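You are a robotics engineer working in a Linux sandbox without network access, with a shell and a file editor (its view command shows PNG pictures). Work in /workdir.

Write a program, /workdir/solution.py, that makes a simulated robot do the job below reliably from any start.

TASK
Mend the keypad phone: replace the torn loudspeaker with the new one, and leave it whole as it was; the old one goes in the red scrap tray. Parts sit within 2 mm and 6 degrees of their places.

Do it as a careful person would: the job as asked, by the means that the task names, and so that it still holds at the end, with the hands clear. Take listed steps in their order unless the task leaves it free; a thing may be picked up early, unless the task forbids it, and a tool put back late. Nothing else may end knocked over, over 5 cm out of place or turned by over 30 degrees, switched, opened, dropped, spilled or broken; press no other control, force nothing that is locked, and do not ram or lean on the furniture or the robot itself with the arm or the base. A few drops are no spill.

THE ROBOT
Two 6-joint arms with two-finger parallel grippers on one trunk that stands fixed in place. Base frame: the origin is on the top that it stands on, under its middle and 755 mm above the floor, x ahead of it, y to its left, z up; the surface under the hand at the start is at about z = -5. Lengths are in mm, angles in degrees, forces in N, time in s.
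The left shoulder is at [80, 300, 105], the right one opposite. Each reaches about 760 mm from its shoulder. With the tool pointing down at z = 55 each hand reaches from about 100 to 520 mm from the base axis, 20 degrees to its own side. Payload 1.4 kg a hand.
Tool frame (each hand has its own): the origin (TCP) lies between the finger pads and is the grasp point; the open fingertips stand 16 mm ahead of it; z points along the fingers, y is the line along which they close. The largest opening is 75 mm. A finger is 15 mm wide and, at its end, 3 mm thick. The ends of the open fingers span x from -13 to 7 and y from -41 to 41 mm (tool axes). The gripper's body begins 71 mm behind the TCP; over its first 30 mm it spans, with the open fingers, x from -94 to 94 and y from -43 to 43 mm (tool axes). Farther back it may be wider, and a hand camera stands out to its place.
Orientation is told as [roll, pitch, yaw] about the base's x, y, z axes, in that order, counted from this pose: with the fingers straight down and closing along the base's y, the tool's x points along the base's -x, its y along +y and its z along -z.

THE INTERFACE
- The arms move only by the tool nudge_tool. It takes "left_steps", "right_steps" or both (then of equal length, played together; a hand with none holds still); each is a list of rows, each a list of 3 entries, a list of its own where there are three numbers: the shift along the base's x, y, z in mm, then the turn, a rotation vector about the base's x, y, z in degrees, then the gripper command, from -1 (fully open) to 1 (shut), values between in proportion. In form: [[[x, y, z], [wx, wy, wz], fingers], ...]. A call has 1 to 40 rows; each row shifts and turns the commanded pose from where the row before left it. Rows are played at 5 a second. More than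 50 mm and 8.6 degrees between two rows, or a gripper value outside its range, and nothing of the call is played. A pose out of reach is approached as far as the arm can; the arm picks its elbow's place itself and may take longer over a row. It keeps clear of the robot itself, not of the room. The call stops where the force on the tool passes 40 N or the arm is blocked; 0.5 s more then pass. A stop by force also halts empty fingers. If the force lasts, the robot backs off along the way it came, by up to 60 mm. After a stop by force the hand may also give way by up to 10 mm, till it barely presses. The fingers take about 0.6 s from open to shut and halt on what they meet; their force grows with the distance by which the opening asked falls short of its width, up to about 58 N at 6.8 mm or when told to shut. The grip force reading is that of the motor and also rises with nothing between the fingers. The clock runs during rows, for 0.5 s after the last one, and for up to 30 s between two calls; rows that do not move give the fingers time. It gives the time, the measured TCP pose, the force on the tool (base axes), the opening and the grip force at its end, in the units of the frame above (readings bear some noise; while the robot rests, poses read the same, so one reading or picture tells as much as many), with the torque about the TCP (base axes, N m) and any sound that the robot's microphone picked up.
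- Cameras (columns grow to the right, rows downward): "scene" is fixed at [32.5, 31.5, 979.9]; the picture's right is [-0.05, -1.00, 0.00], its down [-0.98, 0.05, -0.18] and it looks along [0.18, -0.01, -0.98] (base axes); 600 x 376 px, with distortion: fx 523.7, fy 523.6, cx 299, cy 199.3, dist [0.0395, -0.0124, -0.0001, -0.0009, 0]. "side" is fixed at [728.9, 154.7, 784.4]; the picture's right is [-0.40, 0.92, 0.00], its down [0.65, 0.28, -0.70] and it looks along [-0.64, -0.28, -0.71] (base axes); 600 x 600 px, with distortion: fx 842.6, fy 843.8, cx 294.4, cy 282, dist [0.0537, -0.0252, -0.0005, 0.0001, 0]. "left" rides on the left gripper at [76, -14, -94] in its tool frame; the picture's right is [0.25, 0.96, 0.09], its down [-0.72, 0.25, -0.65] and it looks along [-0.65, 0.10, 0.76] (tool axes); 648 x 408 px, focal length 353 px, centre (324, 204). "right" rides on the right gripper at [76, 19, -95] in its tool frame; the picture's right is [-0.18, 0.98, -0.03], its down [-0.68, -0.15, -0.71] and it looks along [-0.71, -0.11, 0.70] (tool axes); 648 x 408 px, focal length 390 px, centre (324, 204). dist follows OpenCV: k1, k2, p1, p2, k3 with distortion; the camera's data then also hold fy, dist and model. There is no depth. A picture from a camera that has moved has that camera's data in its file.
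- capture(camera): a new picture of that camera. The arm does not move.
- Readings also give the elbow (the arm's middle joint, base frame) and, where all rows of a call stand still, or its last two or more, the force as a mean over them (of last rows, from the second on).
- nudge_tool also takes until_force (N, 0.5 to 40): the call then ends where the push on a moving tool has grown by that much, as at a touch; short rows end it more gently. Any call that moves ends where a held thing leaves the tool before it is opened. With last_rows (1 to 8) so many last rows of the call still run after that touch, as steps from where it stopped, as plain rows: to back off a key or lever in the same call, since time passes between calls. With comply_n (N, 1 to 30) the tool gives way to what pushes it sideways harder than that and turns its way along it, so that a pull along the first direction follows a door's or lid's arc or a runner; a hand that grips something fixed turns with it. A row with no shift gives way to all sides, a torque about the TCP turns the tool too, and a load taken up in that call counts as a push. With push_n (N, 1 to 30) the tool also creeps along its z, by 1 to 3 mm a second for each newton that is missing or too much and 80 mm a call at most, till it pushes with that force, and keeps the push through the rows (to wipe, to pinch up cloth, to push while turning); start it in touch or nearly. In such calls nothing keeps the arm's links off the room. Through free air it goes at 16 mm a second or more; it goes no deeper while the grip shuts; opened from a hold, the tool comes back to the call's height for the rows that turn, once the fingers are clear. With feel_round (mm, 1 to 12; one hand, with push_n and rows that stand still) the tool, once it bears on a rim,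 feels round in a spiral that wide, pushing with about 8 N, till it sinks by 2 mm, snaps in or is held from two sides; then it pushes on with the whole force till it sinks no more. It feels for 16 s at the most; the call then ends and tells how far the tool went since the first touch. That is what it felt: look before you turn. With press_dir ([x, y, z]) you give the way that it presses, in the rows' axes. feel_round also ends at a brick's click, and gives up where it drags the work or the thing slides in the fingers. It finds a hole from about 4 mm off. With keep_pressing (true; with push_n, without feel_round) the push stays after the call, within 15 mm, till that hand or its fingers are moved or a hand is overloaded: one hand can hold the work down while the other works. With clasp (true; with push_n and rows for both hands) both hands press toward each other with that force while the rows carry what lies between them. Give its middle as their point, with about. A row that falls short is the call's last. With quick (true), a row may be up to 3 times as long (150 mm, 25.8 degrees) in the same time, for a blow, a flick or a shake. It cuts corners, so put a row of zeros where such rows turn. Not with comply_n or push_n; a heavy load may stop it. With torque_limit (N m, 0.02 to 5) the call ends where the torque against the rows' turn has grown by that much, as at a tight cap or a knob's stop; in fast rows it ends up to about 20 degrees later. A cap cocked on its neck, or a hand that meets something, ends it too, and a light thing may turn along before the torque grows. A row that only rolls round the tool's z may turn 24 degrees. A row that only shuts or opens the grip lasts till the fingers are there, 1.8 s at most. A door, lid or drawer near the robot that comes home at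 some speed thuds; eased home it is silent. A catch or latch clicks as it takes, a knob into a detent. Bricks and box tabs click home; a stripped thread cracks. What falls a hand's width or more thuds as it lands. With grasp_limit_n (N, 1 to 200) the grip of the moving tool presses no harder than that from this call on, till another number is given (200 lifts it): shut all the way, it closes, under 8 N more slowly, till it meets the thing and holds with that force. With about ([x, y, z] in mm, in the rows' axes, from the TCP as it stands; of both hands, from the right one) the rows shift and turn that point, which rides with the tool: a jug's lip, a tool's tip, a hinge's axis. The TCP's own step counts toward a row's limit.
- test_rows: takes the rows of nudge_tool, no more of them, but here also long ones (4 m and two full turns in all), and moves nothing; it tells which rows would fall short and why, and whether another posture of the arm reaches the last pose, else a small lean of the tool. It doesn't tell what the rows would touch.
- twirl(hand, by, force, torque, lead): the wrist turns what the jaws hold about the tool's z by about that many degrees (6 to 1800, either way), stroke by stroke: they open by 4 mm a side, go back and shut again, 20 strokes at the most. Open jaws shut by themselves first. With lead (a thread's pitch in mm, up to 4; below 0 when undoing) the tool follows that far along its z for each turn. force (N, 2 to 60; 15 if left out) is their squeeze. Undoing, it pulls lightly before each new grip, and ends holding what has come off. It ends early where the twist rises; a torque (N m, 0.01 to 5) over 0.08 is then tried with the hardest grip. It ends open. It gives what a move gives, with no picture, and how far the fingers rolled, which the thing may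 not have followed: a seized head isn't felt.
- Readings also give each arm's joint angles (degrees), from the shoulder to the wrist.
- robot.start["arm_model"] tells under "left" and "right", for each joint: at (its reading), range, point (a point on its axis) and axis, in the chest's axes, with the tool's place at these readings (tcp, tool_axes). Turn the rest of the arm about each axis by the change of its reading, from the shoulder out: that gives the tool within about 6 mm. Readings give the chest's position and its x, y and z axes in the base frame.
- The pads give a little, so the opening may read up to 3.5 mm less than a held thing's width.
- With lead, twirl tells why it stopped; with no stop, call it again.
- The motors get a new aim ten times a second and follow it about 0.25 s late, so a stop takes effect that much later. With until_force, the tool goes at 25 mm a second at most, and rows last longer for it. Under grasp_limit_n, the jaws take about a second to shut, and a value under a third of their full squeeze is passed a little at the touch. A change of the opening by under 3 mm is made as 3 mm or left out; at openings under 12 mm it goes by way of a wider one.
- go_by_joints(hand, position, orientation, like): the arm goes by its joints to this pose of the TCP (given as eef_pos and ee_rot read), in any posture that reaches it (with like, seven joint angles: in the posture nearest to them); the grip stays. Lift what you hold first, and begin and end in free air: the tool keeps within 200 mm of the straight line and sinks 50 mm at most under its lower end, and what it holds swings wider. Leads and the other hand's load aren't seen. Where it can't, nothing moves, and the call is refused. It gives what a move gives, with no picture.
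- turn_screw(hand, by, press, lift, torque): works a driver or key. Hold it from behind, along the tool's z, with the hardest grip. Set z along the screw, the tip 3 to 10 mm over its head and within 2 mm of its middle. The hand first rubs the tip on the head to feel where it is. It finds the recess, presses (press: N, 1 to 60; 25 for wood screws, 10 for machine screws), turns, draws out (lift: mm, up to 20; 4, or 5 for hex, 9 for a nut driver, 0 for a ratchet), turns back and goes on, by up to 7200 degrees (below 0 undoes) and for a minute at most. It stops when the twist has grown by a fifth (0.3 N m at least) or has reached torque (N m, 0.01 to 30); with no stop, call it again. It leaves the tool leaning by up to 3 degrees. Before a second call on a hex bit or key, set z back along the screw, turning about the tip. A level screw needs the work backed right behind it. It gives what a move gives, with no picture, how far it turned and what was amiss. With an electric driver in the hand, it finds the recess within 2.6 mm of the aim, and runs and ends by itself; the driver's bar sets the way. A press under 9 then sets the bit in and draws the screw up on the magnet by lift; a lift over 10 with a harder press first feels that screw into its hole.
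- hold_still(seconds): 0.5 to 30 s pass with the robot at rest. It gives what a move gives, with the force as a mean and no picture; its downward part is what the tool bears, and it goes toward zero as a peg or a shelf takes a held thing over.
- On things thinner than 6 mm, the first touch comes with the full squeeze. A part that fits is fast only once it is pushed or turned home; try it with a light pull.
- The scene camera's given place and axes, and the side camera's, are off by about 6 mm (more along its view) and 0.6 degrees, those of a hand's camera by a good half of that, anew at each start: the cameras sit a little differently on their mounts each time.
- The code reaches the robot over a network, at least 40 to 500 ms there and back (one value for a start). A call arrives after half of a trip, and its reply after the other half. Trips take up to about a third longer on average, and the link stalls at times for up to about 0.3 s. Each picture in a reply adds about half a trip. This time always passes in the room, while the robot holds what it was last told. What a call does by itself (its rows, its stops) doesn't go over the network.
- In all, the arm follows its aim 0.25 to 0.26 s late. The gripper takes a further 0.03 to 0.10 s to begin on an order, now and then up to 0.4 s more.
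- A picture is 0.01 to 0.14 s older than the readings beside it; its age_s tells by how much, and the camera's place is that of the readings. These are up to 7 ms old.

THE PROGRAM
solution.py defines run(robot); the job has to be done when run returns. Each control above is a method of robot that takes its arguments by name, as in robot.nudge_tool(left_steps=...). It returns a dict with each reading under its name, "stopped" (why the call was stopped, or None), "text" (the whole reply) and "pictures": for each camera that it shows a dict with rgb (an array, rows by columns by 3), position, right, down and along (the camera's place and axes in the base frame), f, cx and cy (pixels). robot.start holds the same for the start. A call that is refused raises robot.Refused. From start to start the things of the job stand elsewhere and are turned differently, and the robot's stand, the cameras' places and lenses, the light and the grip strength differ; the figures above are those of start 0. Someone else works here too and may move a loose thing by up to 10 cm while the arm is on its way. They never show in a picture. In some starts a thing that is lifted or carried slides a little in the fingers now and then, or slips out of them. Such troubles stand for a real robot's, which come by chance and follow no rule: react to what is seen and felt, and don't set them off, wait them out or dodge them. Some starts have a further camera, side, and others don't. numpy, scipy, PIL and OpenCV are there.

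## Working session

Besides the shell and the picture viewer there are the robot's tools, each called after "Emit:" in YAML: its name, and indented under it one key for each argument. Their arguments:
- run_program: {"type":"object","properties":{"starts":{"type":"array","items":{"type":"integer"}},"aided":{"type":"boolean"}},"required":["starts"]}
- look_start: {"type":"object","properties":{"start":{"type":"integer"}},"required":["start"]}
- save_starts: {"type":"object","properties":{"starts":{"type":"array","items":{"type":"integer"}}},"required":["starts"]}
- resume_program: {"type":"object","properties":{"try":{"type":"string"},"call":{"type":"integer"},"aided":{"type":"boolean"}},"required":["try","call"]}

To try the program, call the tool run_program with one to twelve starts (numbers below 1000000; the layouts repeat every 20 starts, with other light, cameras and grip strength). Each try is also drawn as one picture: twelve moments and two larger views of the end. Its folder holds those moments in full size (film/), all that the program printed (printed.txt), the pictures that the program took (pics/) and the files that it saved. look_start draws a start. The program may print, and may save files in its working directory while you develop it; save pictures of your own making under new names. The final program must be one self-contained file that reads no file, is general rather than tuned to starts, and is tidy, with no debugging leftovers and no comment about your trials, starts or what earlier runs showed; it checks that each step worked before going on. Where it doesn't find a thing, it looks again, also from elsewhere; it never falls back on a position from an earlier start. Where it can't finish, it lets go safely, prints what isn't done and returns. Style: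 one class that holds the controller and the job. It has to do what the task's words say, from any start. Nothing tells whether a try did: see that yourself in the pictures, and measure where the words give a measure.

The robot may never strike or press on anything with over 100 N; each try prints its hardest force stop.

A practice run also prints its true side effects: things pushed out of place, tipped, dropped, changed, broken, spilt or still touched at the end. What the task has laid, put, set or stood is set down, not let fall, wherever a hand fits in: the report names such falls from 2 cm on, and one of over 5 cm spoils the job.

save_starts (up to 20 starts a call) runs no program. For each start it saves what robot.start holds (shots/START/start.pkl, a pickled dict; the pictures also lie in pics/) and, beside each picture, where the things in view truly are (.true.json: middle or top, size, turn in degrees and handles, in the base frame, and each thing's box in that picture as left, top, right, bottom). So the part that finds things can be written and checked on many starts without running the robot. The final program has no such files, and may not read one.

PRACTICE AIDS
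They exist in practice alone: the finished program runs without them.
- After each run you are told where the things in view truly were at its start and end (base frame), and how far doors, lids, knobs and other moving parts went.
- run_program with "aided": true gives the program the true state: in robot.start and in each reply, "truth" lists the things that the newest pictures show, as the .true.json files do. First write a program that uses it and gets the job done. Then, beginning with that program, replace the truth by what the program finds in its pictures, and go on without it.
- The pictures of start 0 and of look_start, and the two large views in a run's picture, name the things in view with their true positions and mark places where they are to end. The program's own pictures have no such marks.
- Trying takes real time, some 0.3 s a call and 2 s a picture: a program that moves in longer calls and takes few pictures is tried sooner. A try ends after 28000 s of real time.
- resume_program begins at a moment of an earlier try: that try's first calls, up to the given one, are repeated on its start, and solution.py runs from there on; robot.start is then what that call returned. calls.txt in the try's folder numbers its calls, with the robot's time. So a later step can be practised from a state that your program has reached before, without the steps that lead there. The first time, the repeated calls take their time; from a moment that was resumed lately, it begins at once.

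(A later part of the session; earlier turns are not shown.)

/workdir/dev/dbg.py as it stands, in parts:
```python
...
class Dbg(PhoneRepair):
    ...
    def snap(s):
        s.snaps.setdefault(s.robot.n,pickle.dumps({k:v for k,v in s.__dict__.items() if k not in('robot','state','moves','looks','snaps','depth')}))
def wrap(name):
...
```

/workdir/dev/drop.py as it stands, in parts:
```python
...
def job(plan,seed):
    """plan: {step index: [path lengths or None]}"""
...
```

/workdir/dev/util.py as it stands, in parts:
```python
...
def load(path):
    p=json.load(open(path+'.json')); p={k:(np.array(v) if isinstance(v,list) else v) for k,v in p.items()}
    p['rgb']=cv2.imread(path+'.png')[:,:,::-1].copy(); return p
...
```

Emit:
run_program:
  starts: [0,1,2,3,4,5,6,7,8,9,10,11]
  aided: true

```text
start 0: the program ran to its end; ended at 0 s after 0 calls; force stops 0; side effects: none; picture: runs/023_start0/film.png
truly, at the start (base frame, mm): new loudspeaker middle [205.0, -163.0, 11.0], turned -94.0 degrees; phone body middle [257.0, -40.0, 21.0], turned -94.0 degrees; back cover middle [257.0, -40.0, 28.0], turned -94.0 degrees; red scrap tray top [301.0, -170.0, 5.0], turned -94.0 degrees; parcel scale tare button middle [475.0, -275.0, 14.0], slid to -0.0 (shut 0.0, open 2.0); bare phone case middle [332.0, 355.0, 1.0], turned -90.0 degrees; empty yellow-topped sleeve middle [316.0, 244.0, -4.0]; sponge middle [256.0, -308.0, 11.0]; scrap tray middle [301.0, -170.0, 12.0], turned -94.0 degrees; sealer time dial middle [421.0, 482.0, 29.0], turned to -45.0 degrees (shut -45.0, open 45.0); parcel scale middle [575.0, -295.0, 4.0], turned -134.0 degrees; bare phone case middle [308.0, 465.0, 1.0], turned -96.0 degrees; curing lamp start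 key middle [518.0, -89.0, 58.0], slid to -0.0 (shut 0.0, open 2.0); sealer arm middle [579.0, 470.0, 147.0], turned to -20.0 degrees (shut -20.0, open 0.0); heat sealer middle [583.0, 382.0, 52.0], turned -94.0 degrees; print key middle [563.0, 93.0, 78.0], slid to -0.0 (shut 0.0, open 2.0)
truly, at the end (base frame, mm): new loudspeaker middle [205.0, -163.0, 11.0], turned -94.0 degrees; phone body middle [257.0, -40.0, 21.0], turned -94.0 degrees; back cover middle [257.0, -40.0, 28.0], turned -94.0 degrees; red scrap tray top [301.0, -170.0, 5.0], turned -94.0 degrees; parcel scale tare button middle [475.0, -275.0, 14.0], slid to -0.0 (shut 0.0, open 2.0); bare phone case middle [332.0, 355.0, 1.0], turned -90.0 degrees; empty yellow-topped sleeve middle [316.0, 244.0, -4.0]; sponge middle [256.0, -308.0, 11.0]; scrap tray middle [301.0, -170.0, 12.0], turned -94.0 degrees; sealer time dial middle [421.0, 482.0, 29.0], turned to -45.0 degrees (shut -45.0, open 45.0); parcel scale middle [575.0, -295.0, 4.0], turned -134.0 degrees; bare phone case middle [308.0, 465.0, 1.0], turned -96.0 degrees; curing lamp start key middle [518.0, -89.0, 58.0], slid to -0.0 (shut 0.0, open 2.0); sealer arm middle [579.0, 470.0, 147.0], turned to -20.0 degrees (shut -20.0, open 0.0); heat sealer middle [583.0, 382.0, 52.0], turned -94.0 degrees; print key middle [563.0, 93.0, 78.0], slid to -0.0 (shut 0.0, open 2.0)
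truly, parts that move: parcel scale tare button slides from 0 (shut) to 2 (open) mm: -0 at the start, -0 to -0 on the way, -0 at the end; sealer time dial turns from -45 (shut) to 45 (open) degrees: -45 at the start, -45 to -45 on the way, -45 at the end; curing lamp start key slides from 0 (shut) to 2 (open) mm: -0 at the start, -0 to -0 on the way, -0 at the end; sealer arm turns from -20 (shut) to 0 (open) degrees: -20 at the start, -20 to -20 on the way, -20 at the end; print key slides from 0 (shut) to 2 (open) mm: -0 at the start, -0 to -0 on the way, -0 at the end
Traceback (most recent call last):
AttributeError: Can't get local object 'job.<locals>.go.<locals>.attempt' 
calls 0 looks 0 sim 0.0 real 0 clicks 3

start 1: the program ran to its end; ended at 0 s after 0 calls; force stops 0; side effects: none; picture: runs/023_start1/film.png
truly, at the start (base frame, mm): new loudspeaker middle [231.0, -162.0, 13.0], turned -87.0 degrees; phone body middle [267.0, -34.0, 22.0], turned -87.0 degrees; back cover middle [267.0, -34.0, 30.0], turned -87.0 degrees; red scrap tray top [327.0, -157.0, 6.0], turned -87.0 degrees; sponge middle [299.0, -281.0, 13.0]; empty yellow-topped sleeve middle [293.0, 274.0, -2.0]; scrap tray middle [327.0, -157.0, 13.0], turned -87.0 degrees; parcel scale tare button middle [544.0, -226.0, 15.0], slid to -0.0 (shut 0.0, open 2.0); bare phone case middle [276.0, 395.0, 2.0], turned -86.0 degrees; print key middle [556.0, 153.0, 79.0], slid to -0.0 (shut 0.0, open 2.0); label printer middle [574.0, 182.0, 37.0], turned -87.0 degrees; sealer time dial middle [369.0, 523.0, 30.0], turned to -45.0 degrees (shut -45.0, open 45.0); label printer lid middle [623.0, 184.0, 83.0], turned to -0.0 degrees (shut 0.0, open 105.0); bare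 phone case middle [251.0, 490.0, 2.0], turned -88.0 degrees; sealer arm middle [526.0, 530.0, 148.0], turned to -20.0 degrees (shut -20.0, open 0.0); heat sealer middle [541.0, 443.0, 54.0], turned -87.0 degrees
truly, at the end (base frame, mm): new loudspeaker middle [231.0, -162.0, 13.0], turned -87.0 degrees; phone body middle [267.0, -34.0, 22.0], turned -87.0 degrees; back cover middle [267.0, -34.0, 30.0], turned -87.0 degrees; red scrap tray top [327.0, -157.0, 6.0], turned -87.0 degrees; sponge middle [299.0, -281.0, 13.0]; empty yellow-topped sleeve middle [293.0, 274.0, -2.0]; scrap tray middle [327.0, -157.0, 13.0], turned -87.0 degrees; parcel scale tare button middle [544.0, -226.0, 15.0], slid to -0.0 (shut 0.0, open 2.0); bare phone case middle [276.0, 395.0, 2.0], turned -86.0 degrees; print key middle [556.0, 153.0, 79.0], slid to -0.0 (shut 0.0, open 2.0); label printer middle [574.0, 182.0, 37.0], turned -87.0 degrees; sealer time dial middle [369.0, 523.0, 30.0], turned to -45.0 degrees (shut -45.0, open 45.0); label printer lid middle [623.0, 184.0, 83.0], turned to -0.0 degrees (shut 0.0, open 105.0); bare phone case middle [251.0, 490.0, 2.0], turned -88.0 degrees; sealer arm middle [526.0, 530.0, 148.0], turned to -20.0 degrees (shut -20.0, open 0.0); heat sealer middle [541.0, 443.0, 54.0], turned -87.0 degrees
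truly, parts that move: parcel scale tare button slides from 0 (shut) to 2 (open) mm: -0 at the start, -0 to -0 on the way, -0 at the end; print key slides from 0 (shut) to 2 (open) mm: -0 at the start, -0 to -0 on the way, -0 at the end; sealer time dial turns from -45 (shut) to 45 (open) degrees: -45 at the start, -45 to -45 on the way, -45 at the end; label printer lid turns from 0 (shut) to 105 (open) degrees: -0 at the start, -0 to -0 on the way, -0 at the end; sealer arm turns from -20 (shut) to 0 (open) degrees: -20 at the start, -20 to -20 on the way, -20 at the end
Traceback (most recent call last):
AttributeError: Can't get local object 'job.<locals>.go.<locals>.attempt' 
calls 0 looks 0 sim 0.0 real 0 clicks 3

start 2: the program ran to its end; ended at 0 s after 0 calls; force stops 0; side effects: none; picture: runs/023_start2/film.png
truly, at the start (base frame, mm): new loudspeaker middle [211.0, -200.0, 11.0], turned -86.0 degrees; phone body middle [250.0, -50.0, 22.0], turned -86.0 degrees; back cover middle [250.0, -50.0, 31.0], turned -86.0 degrees; red scrap tray top [322.0, -191.0, 3.0], turned -86.0 degrees; sponge middle [294.0, -315.0, 8.0]; scrap tray middle [322.0, -191.0, 10.0], turned -86.0 degrees; empty yellow-topped sleeve middle [272.0, 240.0, -6.0]; parcel scale tare button middle [547.0, -274.0, 11.0], slid to -0.0 (shut 0.0, open 2.0); bare phone case middle [237.0, 348.0, -2.0], turned -86.0 degrees; sealer time dial middle [341.0, 491.0, 26.0], turned to -45.0 degrees (shut -45.0, open 45.0); print key middle [539.0, 127.0, 75.0], slid to -0.0 (shut 0.0, open 2.0); sealer arm middle [498.0, 503.0, 144.0], turned to -20.0 degrees (shut -20.0, open 0.0); label printer middle [556.0, 156.0, 33.0], turned -86.0 degrees; heat sealer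 middle [515.0, 416.0, 50.0], turned -86.0 degrees; label printer lid middle [604.0, 160.0, 78.0], turned to -0.0 degrees (shut 0.0, open 105.0); bare phone case middle [231.0, 458.0, -2.0], turned -88.0 degrees
truly, at the end (base frame, mm): new loudspeaker middle [211.0, -200.0, 11.0], turned -86.0 degrees; phone body middle [250.0, -50.0, 22.0], turned -86.0 degrees; back cover middle [250.0, -50.0, 31.0], turned -86.0 degrees; red scrap tray top [322.0, -191.0, 3.0], turned -86.0 degrees; sponge middle [294.0, -315.0, 8.0]; scrap tray middle [322.0, -191.0, 10.0], turned -86.0 degrees; empty yellow-topped sleeve middle [272.0, 240.0, -6.0]; parcel scale tare button middle [547.0, -274.0, 11.0], slid to -0.0 (shut 0.0, open 2.0); bare phone case middle [237.0, 348.0, -2.0], turned -86.0 degrees; sealer time dial middle [341.0, 491.0, 26.0], turned to -45.0 degrees (shut -45.0, open 45.0); print key middle [539.0, 127.0, 75.0], slid to -0.0 (shut 0.0, open 2.0); sealer arm middle [498.0, 503.0, 144.0], turned to -20.0 degrees (shut -20.0, open 0.0); label printer middle [556.0, 156.0, 33.0], turned -86.0 degrees; heat sealer middle [515.0, 416.0, 50.0], turned -86.0 degrees; label printer lid middle [604.0, 160.0, 78.0], turned to -0.0 degrees (shut 0.0, open 105.0); bare phone case middle [231.0, 458.0, -2.0], turned -88.0 degrees
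truly, parts that move: parcel scale tare button slides from 0 (shut) to 2 (open) mm: -0 at the start, -0 to -0 on the way, -0 at the end; sealer time dial turns from -45 (shut) to 45 (open) degrees: -45 at the start, -45 to -45 on the way, -45 at the end; print key slides from 0 (shut) to 2 (open) mm: -0 at the start, -0 to -0 on the way, -0 at the end; sealer arm turns from -20 (shut) to 0 (open) degrees: -20 at the start, -20 to -20 on the way, -20 at the end; label printer lid turns from 0 (shut) to 105 (open) degrees: -0 at the start, -0 to -0 on the way, -0 at the end
Traceback (most recent call last):
AttributeError: Can't get local object 'job.<locals>.go.<locals>.attempt' 
calls 0 looks 0 sim 0.0 real 0 clicks 3

start 3: the program ran to its end; ended at 0 s after 0 calls; force stops 0; side effects: none; picture: runs/023_start3/film.png
truly, at the start (base frame, mm): new loudspeaker middle [219.0, -122.0, 8.0], turned -83.0 degrees; phone body middle [246.0, 11.0, 17.0], turned -83.0 degrees; back cover middle [246.0, 11.0, 25.0], turned -83.0 degrees; red scrap tray top [316.0, -110.0, 1.0], turned -83.0 degrees; print key middle [522.0, 225.0, 74.0], slid to -0.0 (shut 0.0, open 2.0); sponge middle [298.0, -228.0, 7.0]; label printer middle [538.0, 255.0, 32.0], turned -83.0 degrees; empty yellow-topped sleeve middle [251.0, 326.0, -7.0]; label printer lid middle [586.0, 261.0, 77.0], turned to -0.0 degrees (shut 0.0, open 105.0); label roll middle [586.0, 261.0, 38.0], turned -83.0 degrees; parcel scale tare button middle [548.0, -192.0, 10.0], slid to -0.0 (shut 0.0, open 2.0); scrap tray middle [316.0, -110.0, 8.0], turned -83.0 degrees; curing lamp drawer middle [538.0, 73.0, 4.0], slid to 0.0 (shut 0.0, open 175.0); curing lamp start key middle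 [513.0, 38.0, 54.0], slid to -0.0 (shut 0.0, open 2.0); curing lamp middle [573.0, 78.0, 22.0], turned -83.0 degrees; label printer cord middle [673.0, 307.0, 7.0]
truly, at the end (base frame, mm): new loudspeaker middle [219.0, -122.0, 8.0], turned -83.0 degrees; phone body middle [246.0, 11.0, 17.0], turned -83.0 degrees; back cover middle [246.0, 11.0, 25.0], turned -83.0 degrees; red scrap tray top [316.0, -110.0, 1.0], turned -83.0 degrees; print key middle [522.0, 225.0, 74.0], slid to -0.0 (shut 0.0, open 2.0); sponge middle [298.0, -228.0, 7.0]; label printer middle [538.0, 255.0, 32.0], turned -83.0 degrees; empty yellow-topped sleeve middle [251.0, 326.0, -7.0]; label printer lid middle [586.0, 261.0, 77.0], turned to -0.0 degrees (shut 0.0, open 105.0); label roll middle [586.0, 261.0, 38.0], turned -83.0 degrees; parcel scale tare button middle [548.0, -192.0, 10.0], slid to -0.0 (shut 0.0, open 2.0); scrap tray middle [316.0, -110.0, 8.0], turned -83.0 degrees; curing lamp drawer middle [538.0, 73.0, 4.0], slid to 0.0 (shut 0.0, open 175.0); curing lamp start key middle [513.0, 38.0, 54.0], slid to -0.0 (shut 0.0, open 2.0); curing lamp middle [573.0, 78.0, 22.0], turned -83.0 degrees; label printer cord middle [673.0, 307.0, 7.0]
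truly, parts that move: print key slides from 0 (shut) to 2 (open) mm: -0 at the start, -0 to -0 on the way, -0 at the end; label printer lid turns from 0 (shut) to 105 (open) degrees: -0 at the start, -0 to -0 on the way, -0 at the end; parcel scale tare button slides from 0 (shut) to 2 (open) mm: -0 at the start, -0 to -0 on the way, -0 at the end; curing lamp drawer slides from 0 (shut) to 175 (open) mm: 0 at the start, 0 to 0 on the way, 0 at the end; curing lamp start key slides from 0 (shut) to 2 (open) mm: -0 at the start, -0 to -0 on the way, -0 at the end
Traceback (most recent call last):
AttributeError: Can't get local object 'job.<locals>.go.<locals>.attempt' 
calls 0 looks 0 sim 0.0 real 0 clicks 3

start 4: the program ran to its end; ended at 0 s after 0 calls; force stops 0; side effects: none; picture: runs/023_start4/film.png
truly, at the start (base frame, mm): new loudspeaker middle [225.0, -93.0, 15.0], turned -82.0 degrees; phone body middle [251.0, 50.0, 25.0], turned -82.0 degrees; back cover middle [251.0, 50.0, 34.0], turned -82.0 degrees; red scrap tray top [328.0, -78.0, 8.0], turned -82.0 degrees; print key middle [518.0, 233.0, 80.0], slid to -0.0 (shut 0.0, open 2.0); sponge middle [293.0, -219.0, 13.0]; parcel scale tare button middle [531.0, -264.0, 16.0], slid to -0.0 (shut 0.0, open 2.0); label printer middle [533.0, 263.0, 38.0], turned -83.0 degrees; label printer lid middle [582.0, 269.0, 83.0], turned to -0.0 degrees (shut 0.0, open 105.0); empty yellow-topped sleeve middle [246.0, 334.0, -1.0]; label roll middle [582.0, 269.0, 44.0], turned -83.0 degrees; parcel scale middle [598.0, -187.0, 6.0], turned -74.0 degrees; scrap tray middle [328.0, -78.0, 15.0], turned -82.0 degrees; bare phone case middle [201.0, 445.0, 3.0], turned -74.0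 degrees; curing lamp drawer middle [533.0, 82.0, 11.0], slid to 0.0 (shut 0.0, open 175.0); curing lamp start key middle [508.0, 47.0, 60.0], slid to -0.0 (shut 0.0, open 2.0)
truly, at the end (base frame, mm): new loudspeaker middle [225.0, -93.0, 15.0], turned -82.0 degrees; phone body middle [251.0, 50.0, 25.0], turned -82.0 degrees; back cover middle [251.0, 50.0, 34.0], turned -82.0 degrees; red scrap tray top [328.0, -78.0, 8.0], turned -82.0 degrees; print key middle [518.0, 233.0, 80.0], slid to -0.0 (shut 0.0, open 2.0); sponge middle [293.0, -219.0, 13.0]; parcel scale tare button middle [531.0, -264.0, 16.0], slid to -0.0 (shut 0.0, open 2.0); label printer middle [533.0, 263.0, 38.0], turned -83.0 degrees; label printer lid middle [582.0, 269.0, 83.0], turned to -0.0 degrees (shut 0.0, open 105.0); empty yellow-topped sleeve middle [246.0, 334.0, -1.0]; label roll middle [582.0, 269.0, 44.0], turned -83.0 degrees; parcel scale middle [598.0, -187.0, 6.0], turned -74.0 degrees; scrap tray middle [328.0, -78.0, 15.0], turned -82.0 degrees; bare phone case middle [201.0, 445.0, 3.0], turned -74.0 degrees; curing lamp drawer middle [533.0, 82.0, 11.0], slid to 0.0 (shut 0.0, open 175.0); curing lamp start key middle [508.0, 47.0, 60.0], slid to -0.0 (shut 0.0, open 2.0)
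truly, parts that move: print key slides from 0 (shut) to 2 (open) mm: -0 at the start, -0 to -0 on the way, -0 at the end; parcel scale tare button slides from 0 (shut) to 2 (open) mm: -0 at the start, -0 to -0 on the way, -0 at the end; label printer lid turns from 0 (shut) to 105 (open) degrees: -0 at the start, -0 to -0 on the way, -0 at the end; curing lamp drawer slides from 0 (shut) to 175 (open) mm: 0 at the start, 0 to 0 on the way, 0 at the end; curing lamp start key slides from 0 (shut) to 2 (open) mm: -0 at the start, -0 to -0 on the way, -0 at the end
Traceback (most recent call last):
AttributeError: Can't get local object 'job.<locals>.go.<locals>.attempt' 
calls 0 looks 0 sim 0.0 real 0 clicks 3

start 5: the program ran to its end; ended at 0 s after 0 calls; force stops 0; side effects: none; picture: runs/023_start5/film.png
truly, at the start (base frame, mm): new loudspeaker middle [197.0, -198.0, 9.0], turned -96.0 degrees; phone body middle [257.0, -70.0, 20.0], turned -96.0 degrees; back cover middle [257.0, -70.0, 27.0], turned -96.0 degrees; red scrap tray top [299.0, -209.0, 2.0], turned -96.0 degrees; bare phone case middle [318.0, 339.0, -2.0], turned -92.0 degrees; empty yellow-topped sleeve middle [328.0, 212.0, -6.0]; parcel scale tare button middle [495.0, -369.0, 11.0], slid to -0.0 (shut 0.0, open 2.0); scrap tray middle [299.0, -209.0, 9.0], turned -96.0 degrees; sealer time dial middle [442.0, 446.0, 26.0], turned to -45.0 degrees (shut -45.0, open 45.0); sponge middle [249.0, -337.0, 8.0]; bare phone case middle [296.0, 441.0, -2.0], turned -96.0 degrees; curing lamp start key middle [518.0, -127.0, 55.0], slid to -0.0 (shut 0.0, open 2.0); parcel scale middle [589.0, -328.0, 1.0], turned -99.0 degrees; sealer arm middle [598.0, 429.0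, 144.0], turned to -20.0 degrees (shut -20.0, open 0.0); heat sealer middle [599.0, 341.0, 50.0], turned -96.0 degrees; bare phone case middle [338.0, 528.0, -2.0], turned -93.0 degrees
truly, at the end (base frame, mm): new loudspeaker middle [197.0, -198.0, 9.0], turned -96.0 degrees; phone body middle [257.0, -70.0, 20.0], turned -96.0 degrees; back cover middle [257.0, -70.0, 27.0], turned -96.0 degrees; red scrap tray top [299.0, -209.0, 2.0], turned -96.0 degrees; bare phone case middle [318.0, 339.0, -2.0], turned -92.0 degrees; empty yellow-topped sleeve middle [328.0, 212.0, -6.0]; parcel scale tare button middle [495.0, -369.0, 11.0], slid to -0.0 (shut 0.0, open 2.0); scrap tray middle [299.0, -209.0, 9.0], turned -96.0 degrees; sealer time dial middle [442.0, 446.0, 26.0], turned to -45.0 degrees (shut -45.0, open 45.0); sponge middle [249.0, -337.0, 8.0]; bare phone case middle [296.0, 441.0, -2.0], turned -96.0 degrees; curing lamp start key middle [518.0, -127.0, 55.0], slid to -0.0 (shut 0.0, open 2.0); parcel scale middle [589.0, -328.0, 1.0], turned -99.0 degrees; sealer arm middle [598.0, 429.0, 144.0], turned to -20.0 degrees (shut -20.0, open 0.0); heat sealer middle [599.0, 341.0, 50.0], turned -96.0 degrees; bare phone case middle [338.0, 528.0, -2.0], turned -93.0 degrees
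truly, parts that move: parcel scale tare button slides from 0 (shut) to 2 (open) mm: -0 at the start, -0 to -0 on the way, -0 at the end; sealer time dial turns from -45 (shut) to 45 (open) degrees: -45 at the start, -45 to -45 on the way, -45 at the end; curing lamp start key slides from 0 (shut) to 2 (open) mm: -0 at the start, -0 to -0 on the way, -0 at the end; sealer arm turns from -20 (shut) to 0 (open) degrees: -20 at the start, -20 to -20 on the way, -20 at the end
Traceback (most recent call last):
AttributeError: Can't get local object 'job.<locals>.go.<locals>.attempt' 
calls 0 looks 0 sim 0.0 real 0 clicks 3

start 6: the program ran to its end; ended at 0 s after 0 calls; force stops 0; side effects: none; picture: runs/023_start6/film.png
truly, at the start (base frame, mm): new loudspeaker middle [179.0, -139.0, 19.0], turned -85.0 degrees; phone body middle [216.0, 11.0, 30.0], turned -85.0 degrees; back cover middle [216.0, 11.0, 38.0], turned -85.0 degrees; red scrap tray top [290.0, -129.0, 10.0], turned -85.0 degrees; print key middle [504.0, 191.0, 82.0], slid to -0.0 (shut 0.0, open 2.0); label printer middle [520.0, 220.0, 41.0], turned -85.0 degrees; sponge middle [263.0, -253.0, 16.0]; label printer lid middle [569.0, 225.0, 86.0], turned to -0.0 degrees (shut 0.0, open 105.0); empty yellow-topped sleeve middle [236.0, 302.0, 1.0]; label roll middle [569.0, 225.0, 46.0], turned -85.0 degrees; parcel scale tare button middle [505.0, -165.0, 19.0], slid to -0.0 (shut 0.0, open 2.0); scrap tray middle [290.0, -129.0, 18.0], turned -85.0 degrees; bare phone case middle [191.0, 411.0, 5.0], turned -92.0 degrees; parcel scale middle [606.0, -180.0, 9.0], turned -131.0 degrees; label printer cord middle [658.0, 268.0, 16.0]; heat sealer middle [477.0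, 480.0, 57.0], turned -85.0 degrees
truly, at the end (base frame, mm): new loudspeaker middle [179.0, -139.0, 19.0], turned -85.0 degrees; phone body middle [216.0, 11.0, 30.0], turned -85.0 degrees; back cover middle [216.0, 11.0, 38.0], turned -85.0 degrees; red scrap tray top [290.0, -129.0, 10.0], turned -85.0 degrees; print key middle [504.0, 191.0, 82.0], slid to -0.0 (shut 0.0, open 2.0); label printer middle [520.0, 220.0, 41.0], turned -85.0 degrees; sponge middle [263.0, -253.0, 16.0]; label printer lid middle [569.0, 225.0, 86.0], turned to -0.0 degrees (shut 0.0, open 105.0); empty yellow-topped sleeve middle [236.0, 302.0, 1.0]; label roll middle [569.0, 225.0, 46.0], turned -85.0 degrees; parcel scale tare button middle [505.0, -165.0, 19.0], slid to -0.0 (shut 0.0, open 2.0); scrap tray middle [290.0, -129.0, 18.0], turned -85.0 degrees; bare phone case middle [191.0, 411.0, 5.0], turned -92.0 degrees; parcel scale middle [606.0, -180.0, 9.0], turned -131.0 degrees; label printer cord middle [658.0, 268.0, 16.0]; heat sealer middle [477.0, 480.0, 57.0], turned -85.0 degrees
truly, parts that move: print key slides from 0 (shut) to 2 (open) mm: -0 at the start, -0 to -0 on the way, -0 at the end; label printer lid turns from 0 (shut) to 105 (open) degrees: -0 at the start, -0 to -0 on the way, -0 at the end; parcel scale tare button slides from 0 (shut) to 2 (open) mm: -0 at the start, -0 to -0 on the way, -0 at the end
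Traceback (most recent call last):
AttributeError: Can't get local object 'job.<locals>.go.<locals>.attempt' 
calls 0 looks 0 sim 0.0 real 0 clicks 3

start 7: the program ran to its end; ended at 0 s after 0 calls; force stops 0; side effects: none; picture: runs/023_start7/film.png
truly, at the start (base frame, mm): new loudspeaker middle [215.0, -137.0, 12.0], turned -88.0 degrees; phone body middle [252.0, -9.0, 21.0], turned -88.0 degrees; back cover middle [252.0, -9.0, 29.0], turned -88.0 degrees; red scrap tray top [311.0, -133.0, 5.0], turned -88.0 degrees; parcel scale tare button middle [471.0, -276.0, 15.0], slid to -0.0 (shut 0.0, open 2.0); empty yellow-topped sleeve middle [285.0, 297.0, -3.0]; sponge middle [257.0, -257.0, 12.0]; bare phone case middle [291.0, 415.0, 1.0], turned -84.0 degrees; print key middle [541.0, 160.0, 78.0], slid to -0.0 (shut 0.0, open 2.0); parcel scale middle [558.0, -222.0, 5.0], turned -91.0 degrees; scrap tray middle [311.0, -133.0, 12.0], turned -88.0 degrees; label printer middle [560.0, 188.0, 37.0], turned -91.0 degrees; label printer lid middle [609.0, 187.0, 82.0], turned to -0.0 degrees (shut 0.0, open 105.0); sealer arm middle [534.0, 538.0, 148.0], turned to -20.0 degrees (shut -20.0, open 0.0); heat sealer middle [544.0, 451.0, 53.0], turned -91.0 degrees; curing lamp start key middle [506.0, -23.0, 58.0], slid to -0.0 (shut 0.0, open 2.0)
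truly, at the end (base frame, mm): new loudspeaker middle [215.0, -137.0, 12.0], turned -88.0 degrees; phone body middle [252.0, -9.0, 21.0], turned -88.0 degrees; back cover middle [252.0, -9.0, 29.0], turned -88.0 degrees; red scrap tray top [311.0, -133.0, 5.0], turned -88.0 degrees; parcel scale tare button middle [471.0, -276.0, 15.0], slid to -0.0 (shut 0.0, open 2.0); empty yellow-topped sleeve middle [285.0, 297.0, -3.0]; sponge middle [257.0, -257.0, 12.0]; bare phone case middle [291.0, 415.0, 1.0], turned -84.0 degrees; print key middle [541.0, 160.0, 78.0], slid to -0.0 (shut 0.0, open 2.0); parcel scale middle [558.0, -222.0, 5.0], turned -91.0 degrees; scrap tray middle [311.0, -133.0, 12.0], turned -88.0 degrees; label printer middle [560.0, 188.0, 37.0], turned -91.0 degrees; label printer lid middle [609.0, 187.0, 82.0], turned to -0.0 degrees (shut 0.0, open 105.0); sealer arm middle [534.0, 538.0, 148.0], turned to -20.0 degrees (shut -20.0, open 0.0); heat sealer middle [544.0, 451.0, 53.0], turned -91.0 degrees; curing lamp start key middle [506.0, -23.0, 58.0], slid to -0.0 (shut 0.0, open 2.0)
truly, parts that move: parcel scale tare button slides from 0 (shut) to 2 (open) mm: -0 at the start, -0 to -0 on the way, -0 at the end; print key slides from 0 (shut) to 2 (open) mm: -0 at the start, -0 to -0 on the way, -0 at the end; label printer lid turns from 0 (shut) to 105 (open) degrees: -0 at the start, -0 to -0 on the way, -0 at the end; sealer arm turns from -20 (shut) to 0 (open) degrees: -20 at the start, -20 to -20 on the way, -20 at the end; curing lamp start key slides from 0 (shut) to 2 (open) mm: -0 at the start, -0 to -0 on the way, -0 at the end
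Traceback (most recent call last):
AttributeError: Can't get local object 'job.<locals>.go.<locals>.attempt' 
calls 0 looks 0 sim 0.0 real 0 clicks 3

start 8: the program ran to its end; ended at 0 s after 0 calls; force stops 0; side effects: none; picture: runs/023_start8/film.png
truly, at the start (base frame, mm): new loudspeaker middle [223.0, -220.0, 10.0], turned -88.0 degrees; phone body middle [262.0, -91.0, 20.0], turned -88.0 degrees; back cover middle [262.0, -91.0, 27.0], turned -88.0 degrees; red scrap tray top [320.0, -217.0, 4.0], turned -88.0 degrees; parcel scale tare button middle [506.0, -305.0, 13.0], slid to -0.0 (shut 0.0, open 2.0); scrap tray middle [320.0, -217.0, 11.0], turned -88.0 degrees; bare phone case middle [287.0, 335.0, -1.0], turned -88.0 degrees; sponge middle [280.0, -337.0, 10.0]; empty yellow-topped sleeve middle [288.0, 218.0, -5.0]; sealer time dial middle [370.0, 465.0, 28.0], turned to -45.0 degrees (shut -45.0, open 45.0); bare phone case middle [259.0, 438.0, -1.0], turned -91.0 degrees; heat sealer middle [540.0, 381.0, 51.0], turned -89.0 degrees; parcel scale middle [597.0, -260.0, 3.0], turned -97.0 degrees; curing lamp start key middle [520.0, -94.0, 56.0], slid to -0.0 (shut 0.0, open 2.0); print key middle [548.0, 91.0, 76.0], slid to -0.0 (shut 0.0, open 2.0); repair board middle [302.0, -90.0, 6.0], turned -88.0 degrees
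truly, at the end (base frame, mm): new loudspeaker middle [223.0, -220.0, 10.0], turned -88.0 degrees; phone body middle [262.0, -91.0, 20.0], turned -88.0 degrees; back cover middle [262.0, -91.0, 27.0], turned -88.0 degrees; red scrap tray top [320.0, -217.0, 4.0], turned -88.0 degrees; parcel scale tare button middle [506.0, -305.0, 13.0], slid to -0.0 (shut 0.0, open 2.0); scrap tray middle [320.0, -217.0, 11.0], turned -88.0 degrees; bare phone case middle [287.0, 335.0, -1.0], turned -88.0 degrees; sponge middle [280.0, -337.0, 10.0]; empty yellow-topped sleeve middle [288.0, 218.0, -5.0]; sealer time dial middle [370.0, 465.0, 28.0], turned to -45.0 degrees (shut -45.0, open 45.0); bare phone case middle [259.0, 438.0, -1.0], turned -91.0 degrees; heat sealer middle [540.0, 381.0, 51.0], turned -89.0 degrees; parcel scale middle [597.0, -260.0, 3.0], turned -97.0 degrees; curing lamp start key middle [520.0, -94.0, 56.0], slid to -0.0 (shut 0.0, open 2.0); print key middle [548.0, 91.0, 76.0], slid to -0.0 (shut 0.0, open 2.0); repair board middle [302.0, -90.0, 6.0], turned -88.0 degrees
truly, parts that move: parcel scale tare button slides from 0 (shut) to 2 (open) mm: -0 at the start, -0 to -0 on the way, -0 at the end; sealer time dial turns from -45 (shut) to 45 (open) degrees: -45 at the start, -45 to -45 on the way, -45 at the end; curing lamp start key slides from 0 (shut) to 2 (open) mm: -0 at the start, -0 to -0 on the way, -0 at the end; print key slides from 0 (shut) to 2 (open) mm: -0 at the start, -0 to -0 on the way, -0 at the end
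Traceback (most recent call last):
AttributeError: Can't get local object 'job.<locals>.go.<locals>.attempt' 
calls 0 looks 0 sim 0.0 real 0 clicks 3

start 9: the program ran to its end; ended at 0 s after 0 calls; force stops 0; side effects: none; picture: runs/023_start9/film.png
truly, at the start (base frame, mm): new loudspeaker middle [173.0, -134.0, 9.0], turned -92.0 degrees; phone body middle [221.0, -11.0, 18.0], turned -92.0 degrees; back cover middle [221.0, -11.0, 26.0], turned -92.0 degrees; red scrap tray top [269.0, -138.0, 2.0], turned -92.0 degrees; parcel scale tare button middle [495.0, -347.0, 12.0], slid to -0.0 (shut 0.0, open 2.0); empty yellow-topped sleeve middle [275.0, 269.0, -6.0]; parcel scale middle [534.0, -252.0, 2.0], turned -55.0 degrees; bare phone case middle [260.0, 395.0, -2.0], turned -90.0 degrees; sponge middle [212.0, -283.0, 9.0]; print key middle [521.0, 116.0, 75.0], slid to -0.0 (shut 0.0, open 2.0); sealer time dial middle [381.0, 506.0, 27.0], turned to -45.0 degrees (shut -45.0, open 45.0); scrap tray middle [269.0, -138.0, 10.0], turned -92.0 degrees; label printer middle [542.0, 143.0, 34.0], turned -94.0 degrees; sealer arm middle [538.0, 494.0, 145.0], turned to -20.0 degrees (shut -20.0, open 0.0); curing lamp start key middle [475.0, -65.0, 55.0], slid to -0.0 (shut 0.0, open 2.0); label printer lid middle [591.0, 139.0, 79.0], turned to -0.0 degrees (shut 0.0, open 105.0)
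truly, at the end (base frame, mm): new loudspeaker middle [173.0, -134.0, 9.0], turned -92.0 degrees; phone body middle [221.0, -11.0, 18.0], turned -92.0 degrees; back cover middle [221.0, -11.0, 26.0], turned -92.0 degrees; red scrap tray top [269.0, -138.0, 2.0], turned -92.0 degrees; parcel scale tare button middle [495.0, -347.0, 12.0], slid to -0.0 (shut 0.0, open 2.0); empty yellow-topped sleeve middle [275.0, 269.0, -6.0]; parcel scale middle [534.0, -252.0, 2.0], turned -55.0 degrees; bare phone case middle [260.0, 395.0, -2.0], turned -90.0 degrees; sponge middle [212.0, -283.0, 9.0]; print key middle [521.0, 116.0, 75.0], slid to -0.0 (shut 0.0, open 2.0); sealer time dial middle [381.0, 506.0, 27.0], turned to -45.0 degrees (shut -45.0, open 45.0); scrap tray middle [269.0, -138.0, 10.0], turned -92.0 degrees; label printer middle [542.0, 143.0, 34.0], turned -94.0 degrees; sealer arm middle [538.0, 494.0, 145.0], turned to -20.0 degrees (shut -20.0, open 0.0); curing lamp start key middle [475.0, -65.0, 55.0], slid to -0.0 (shut 0.0, open 2.0); label printer lid middle [591.0, 139.0, 79.0], turned to -0.0 degrees (shut 0.0, open 105.0)
truly, parts that move: parcel scale tare button slides from 0 (shut) to 2 (open) mm: -0 at the start, -0 to -0 on the way, -0 at the end; print key slides from 0 (shut) to 2 (open) mm: -0 at the start, -0 to -0 on the way, -0 at the end; sealer time dial turns from -45 (shut) to 45 (open) degrees: -45 at the start, -45 to -45 on the way, -45 at the end; sealer arm turns from -20 (shut) to 0 (open) degrees: -20 at the start, -20 to -20 on the way, -20 at the end; curing lamp start key slides from 0 (shut) to 2 (open) mm: -0 at the start, -0 to -0 on the way, -0 at the end; label printer lid turns from 0 (shut) to 105 (open) degrees: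 -0 at the start, -0 to -0 on the way, -0 at the end
Traceback (most recent call last):
AttributeError: Can't get local object 'job.<locals>.go.<locals>.attempt' 
calls 0 looks 0 sim 0.0 real 0 clicks 3

start 10: the program ran to its end; ended at 0 s after 0 calls; force stops 0; side effects: none; picture: runs/023_start10/film.png
truly, at the start (base frame, mm): new loudspeaker middle [245.0, -207.0, 11.0], turned -89.0 degrees; phone body middle [289.0, -73.0, 22.0], turned -89.0 degrees; back cover middle [289.0, -73.0, 29.0], turned -89.0 degrees; red scrap tray top [348.0, -206.0, 4.0], turned -89.0 degrees; sponge middle [314.0, -340.0, 10.0]; scrap tray middle [348.0, -206.0, 10.0], turned -89.0 degrees; empty yellow-topped sleeve middle [325.0, 216.0, -4.0]; bare phone case middle [299.0, 340.0, 0.0], turned -85.0 degrees; sealer time dial middle [409.0, 462.0, 28.0], turned to -45.0 degrees (shut -45.0, open 45.0); bare phone case middle [298.0, 435.0, 0.0], turned -91.0 degrees; sealer arm middle [567.0, 464.0, 146.0], turned to -20.0 degrees (shut -20.0, open 0.0); parcel scale tare button middle [607.0, -385.0, 13.0], slid to -0.0 (shut 0.0, open 2.0); heat sealer middle [579.0, 377.0, 52.0], turned -89.0 degrees; curing lamp start key middle [555.0, -98.0, 57.0], slid to -0.0 (shut 0.0, open 2.0); repair board middle [331.0, -72.0, 7.0], turned -89.0 degrees; bare phone case middle [297.0, 530.0, 0.0], turned -86.0 degrees
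truly, at the end (base frame, mm): new loudspeaker middle [245.0, -207.0, 11.0], turned -89.0 degrees; phone body middle [289.0, -73.0, 22.0], turned -89.0 degrees; back cover middle [289.0, -73.0, 29.0], turned -89.0 degrees; red scrap tray top [348.0, -206.0, 4.0], turned -89.0 degrees; sponge middle [314.0, -340.0, 10.0]; scrap tray middle [348.0, -206.0, 10.0], turned -89.0 degrees; empty yellow-topped sleeve middle [325.0, 216.0, -4.0]; bare phone case middle [299.0, 340.0, 0.0], turned -85.0 degrees; sealer time dial middle [409.0, 462.0, 28.0], turned to -45.0 degrees (shut -45.0, open 45.0); bare phone case middle [298.0, 435.0, 0.0], turned -91.0 degrees; sealer arm middle [567.0, 464.0, 146.0], turned to -20.0 degrees (shut -20.0, open 0.0); parcel scale tare button middle [607.0, -385.0, 13.0], slid to -0.0 (shut 0.0, open 2.0); heat sealer middle [579.0, 377.0, 52.0], turned -89.0 degrees; curing lamp start key middle [555.0, -98.0, 57.0], slid to -0.0 (shut 0.0, open 2.0); repair board middle [331.0, -72.0, 7.0], turned -89.0 degrees; bare phone case middle [297.0, 530.0, 0.0], turned -86.0 degrees
truly, parts that move: sealer time dial turns from -45 (shut) to 45 (open) degrees: -45 at the start, -45 to -45 on the way, -45 at the end; sealer arm turns from -20 (shut) to 0 (open) degrees: -20 at the start, -20 to -20 on the way, -20 at the end; parcel scale tare button slides from 0 (shut) to 2 (open) mm: -0 at the start, -0 to -0 on the way, -0 at the end; curing lamp start key slides from 0 (shut) to 2 (open) mm: -0 at the start, -0 to -0 on the way, -0 at the end
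Traceback (most recent call last):
AttributeError: Can't get local object 'job.<locals>.go.<locals>.attempt' 
calls 0 looks 0 sim 0.0 real 0 clicks 3

start 11: the program ran to its end; ended at 0 s after 0 calls; force stops 0; side effects: none; picture: runs/023_start11/film.png
truly, at the start (base frame, mm): new loudspeaker middle [169.0, -208.0, 12.0], turned -90.0 degrees; phone body middle [219.0, -63.0, 23.0], turned -90.0 degrees; back cover middle [219.0, -63.0, 31.0], turned -90.0 degrees; red scrap tray top [280.0, -209.0, 3.0], turned -90.0 degrees; scrap tray middle [280.0, -209.0, 10.0], turned -90.0 degrees; empty yellow-topped sleeve middle [265.0, 225.0, -6.0]; sponge middle [242.0, -330.0, 9.0]; parcel scale middle [576.0, -287.0, 2.0], turned -35.0 degrees; heat sealer middle [521.0, 381.0, 50.0], turned -90.0 degrees; parcel scale tare button middle [572.0, -389.0, 12.0], slid to -0.0 (shut 0.0, open 2.0); curing lamp start key middle [489.0, -93.0, 55.0], slid to -0.0 (shut 0.0, open 2.0); print key middle [521.0, 91.0, 75.0], slid to -0.0 (shut 0.0, open 2.0); label printer middle [541.0, 119.0, 34.0], turned -90.0 degrees; label printer lid middle [590.0, 118.0, 79.0], turned to -0.0 degrees (shut 0.0, open 105.0); label roll middle [590.0, 118.0, 39.0], turned -90.0 degrees; curing lamp drawer middle [518.0, -61.0, 6.0], slid to 0.0 (shut 0.0, open 175.0)
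truly, at the end (base frame, mm): new loudspeaker middle [169.0, -208.0, 12.0], turned -90.0 degrees; phone body middle [219.0, -63.0, 23.0], turned -90.0 degrees; back cover middle [219.0, -63.0, 31.0], turned -90.0 degrees; red scrap tray top [280.0, -209.0, 3.0], turned -90.0 degrees; scrap tray middle [280.0, -209.0, 10.0], turned -90.0 degrees; empty yellow-topped sleeve middle [265.0, 225.0, -6.0]; sponge middle [242.0, -330.0, 9.0]; parcel scale middle [576.0, -287.0, 2.0], turned -35.0 degrees; heat sealer middle [521.0, 381.0, 50.0], turned -90.0 degrees; parcel scale tare button middle [572.0, -389.0, 12.0], slid to -0.0 (shut 0.0, open 2.0); curing lamp start key middle [489.0, -93.0, 55.0], slid to -0.0 (shut 0.0, open 2.0); print key middle [521.0, 91.0, 75.0], slid to -0.0 (shut 0.0, open 2.0); label printer middle [541.0, 119.0, 34.0], turned -90.0 degrees; label printer lid middle [590.0, 118.0, 79.0], turned to -0.0 degrees (shut 0.0, open 105.0); label roll middle [590.0, 118.0, 39.0], turned -90.0 degrees; curing lamp drawer middle [518.0, -61.0, 6.0], slid to 0.0 (shut 0.0, open 175.0)
truly, parts that move: parcel scale tare button slides from 0 (shut) to 2 (open) mm: -0 at the start, -0 to -0 on the way, -0 at the end; curing lamp start key slides from 0 (shut) to 2 (open) mm: -0 at the start, -0 to -0 on the way, -0 at the end; print key slides from 0 (shut) to 2 (open) mm: -0 at the start, -0 to -0 on the way, -0 at the end; label printer lid turns from 0 (shut) to 105 (open) degrees: -0 at the start, -0 to -0 on the way, -0 at the end; curing lamp drawer slides from 0 (shut) to 175 (open) mm: 0 at the start, 0 to 0 on the way, 0 at the end
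Traceback (most recent call last):
AttributeError: Can't get local object 'job.<locals>.go.<locals>.attempt' 
calls 0 looks 0 sim 0.0 real 0 clicks 3
```

```bash
cd /workdir; sed -i "s/'snaps','depth')}))/'snaps','depth','attempt','command')}))/" dev/dbg.py
cat >> dev/drop.py <<'E'
def which(robot):
    """layout number, from the truth"""
    c=lambda t:np.array([x for x in t if x['name']=='new loudspeaker'][0]['centre'][:2])
    P=[(205,-163),(231,-162),(211,-200),(219,-122),(225,-93),(197,-198),(179,-139),(215,-137),(223,-220),(173,-134),(245,-207),(169,-208)]
    return int(np.argmin(norm(np.array(P)-c(robot.start['truth']),axis=1)))
E
cat > dev/smoke.py <<'E'
"""runs solution.py on a fake robot till its first move"""
import sys,pickle,os,importlib.util
os.chdir('/tmp')
class R:
    class Refused(Exception): pass
    start=pickle.load(open('/workdir/shots/0/start.pkl','rb')); start['truth']=[dict(name='new loudspeaker',centre=[205,-163,0])]
    def capture(s,camera): return s.start
    def nudge_tool(s,**k): print('reached first move',file=sys.stderr); os._exit(0)
sys.path.insert(0,'/workdir'); import solution; solution.run(R())
E
cat > solution.py <<'E'
import sys; sys.path.insert(0,'/workdir/dev')
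import dbg,drop,sol,numpy as np
def run(robot):
    k=drop.which(robot)
    plan={0:{0:[8,18,75],5:[70,58,50,25]},1:{1:[8,16,70],4:[60,50,44,25]},2:{2:[-8,-16,-50],3:[-120,-70,-45,-12]},3:{2:[-24,-90],3:[-100,-34]},
          4:{0:[28],1:[30],3:[-22]},5:{1:[37],3:[-28]}}[k]
    dbg.run(robot,drop.job(plan,0))
E
python dev/smoke.py
```

```text
reached first move
```

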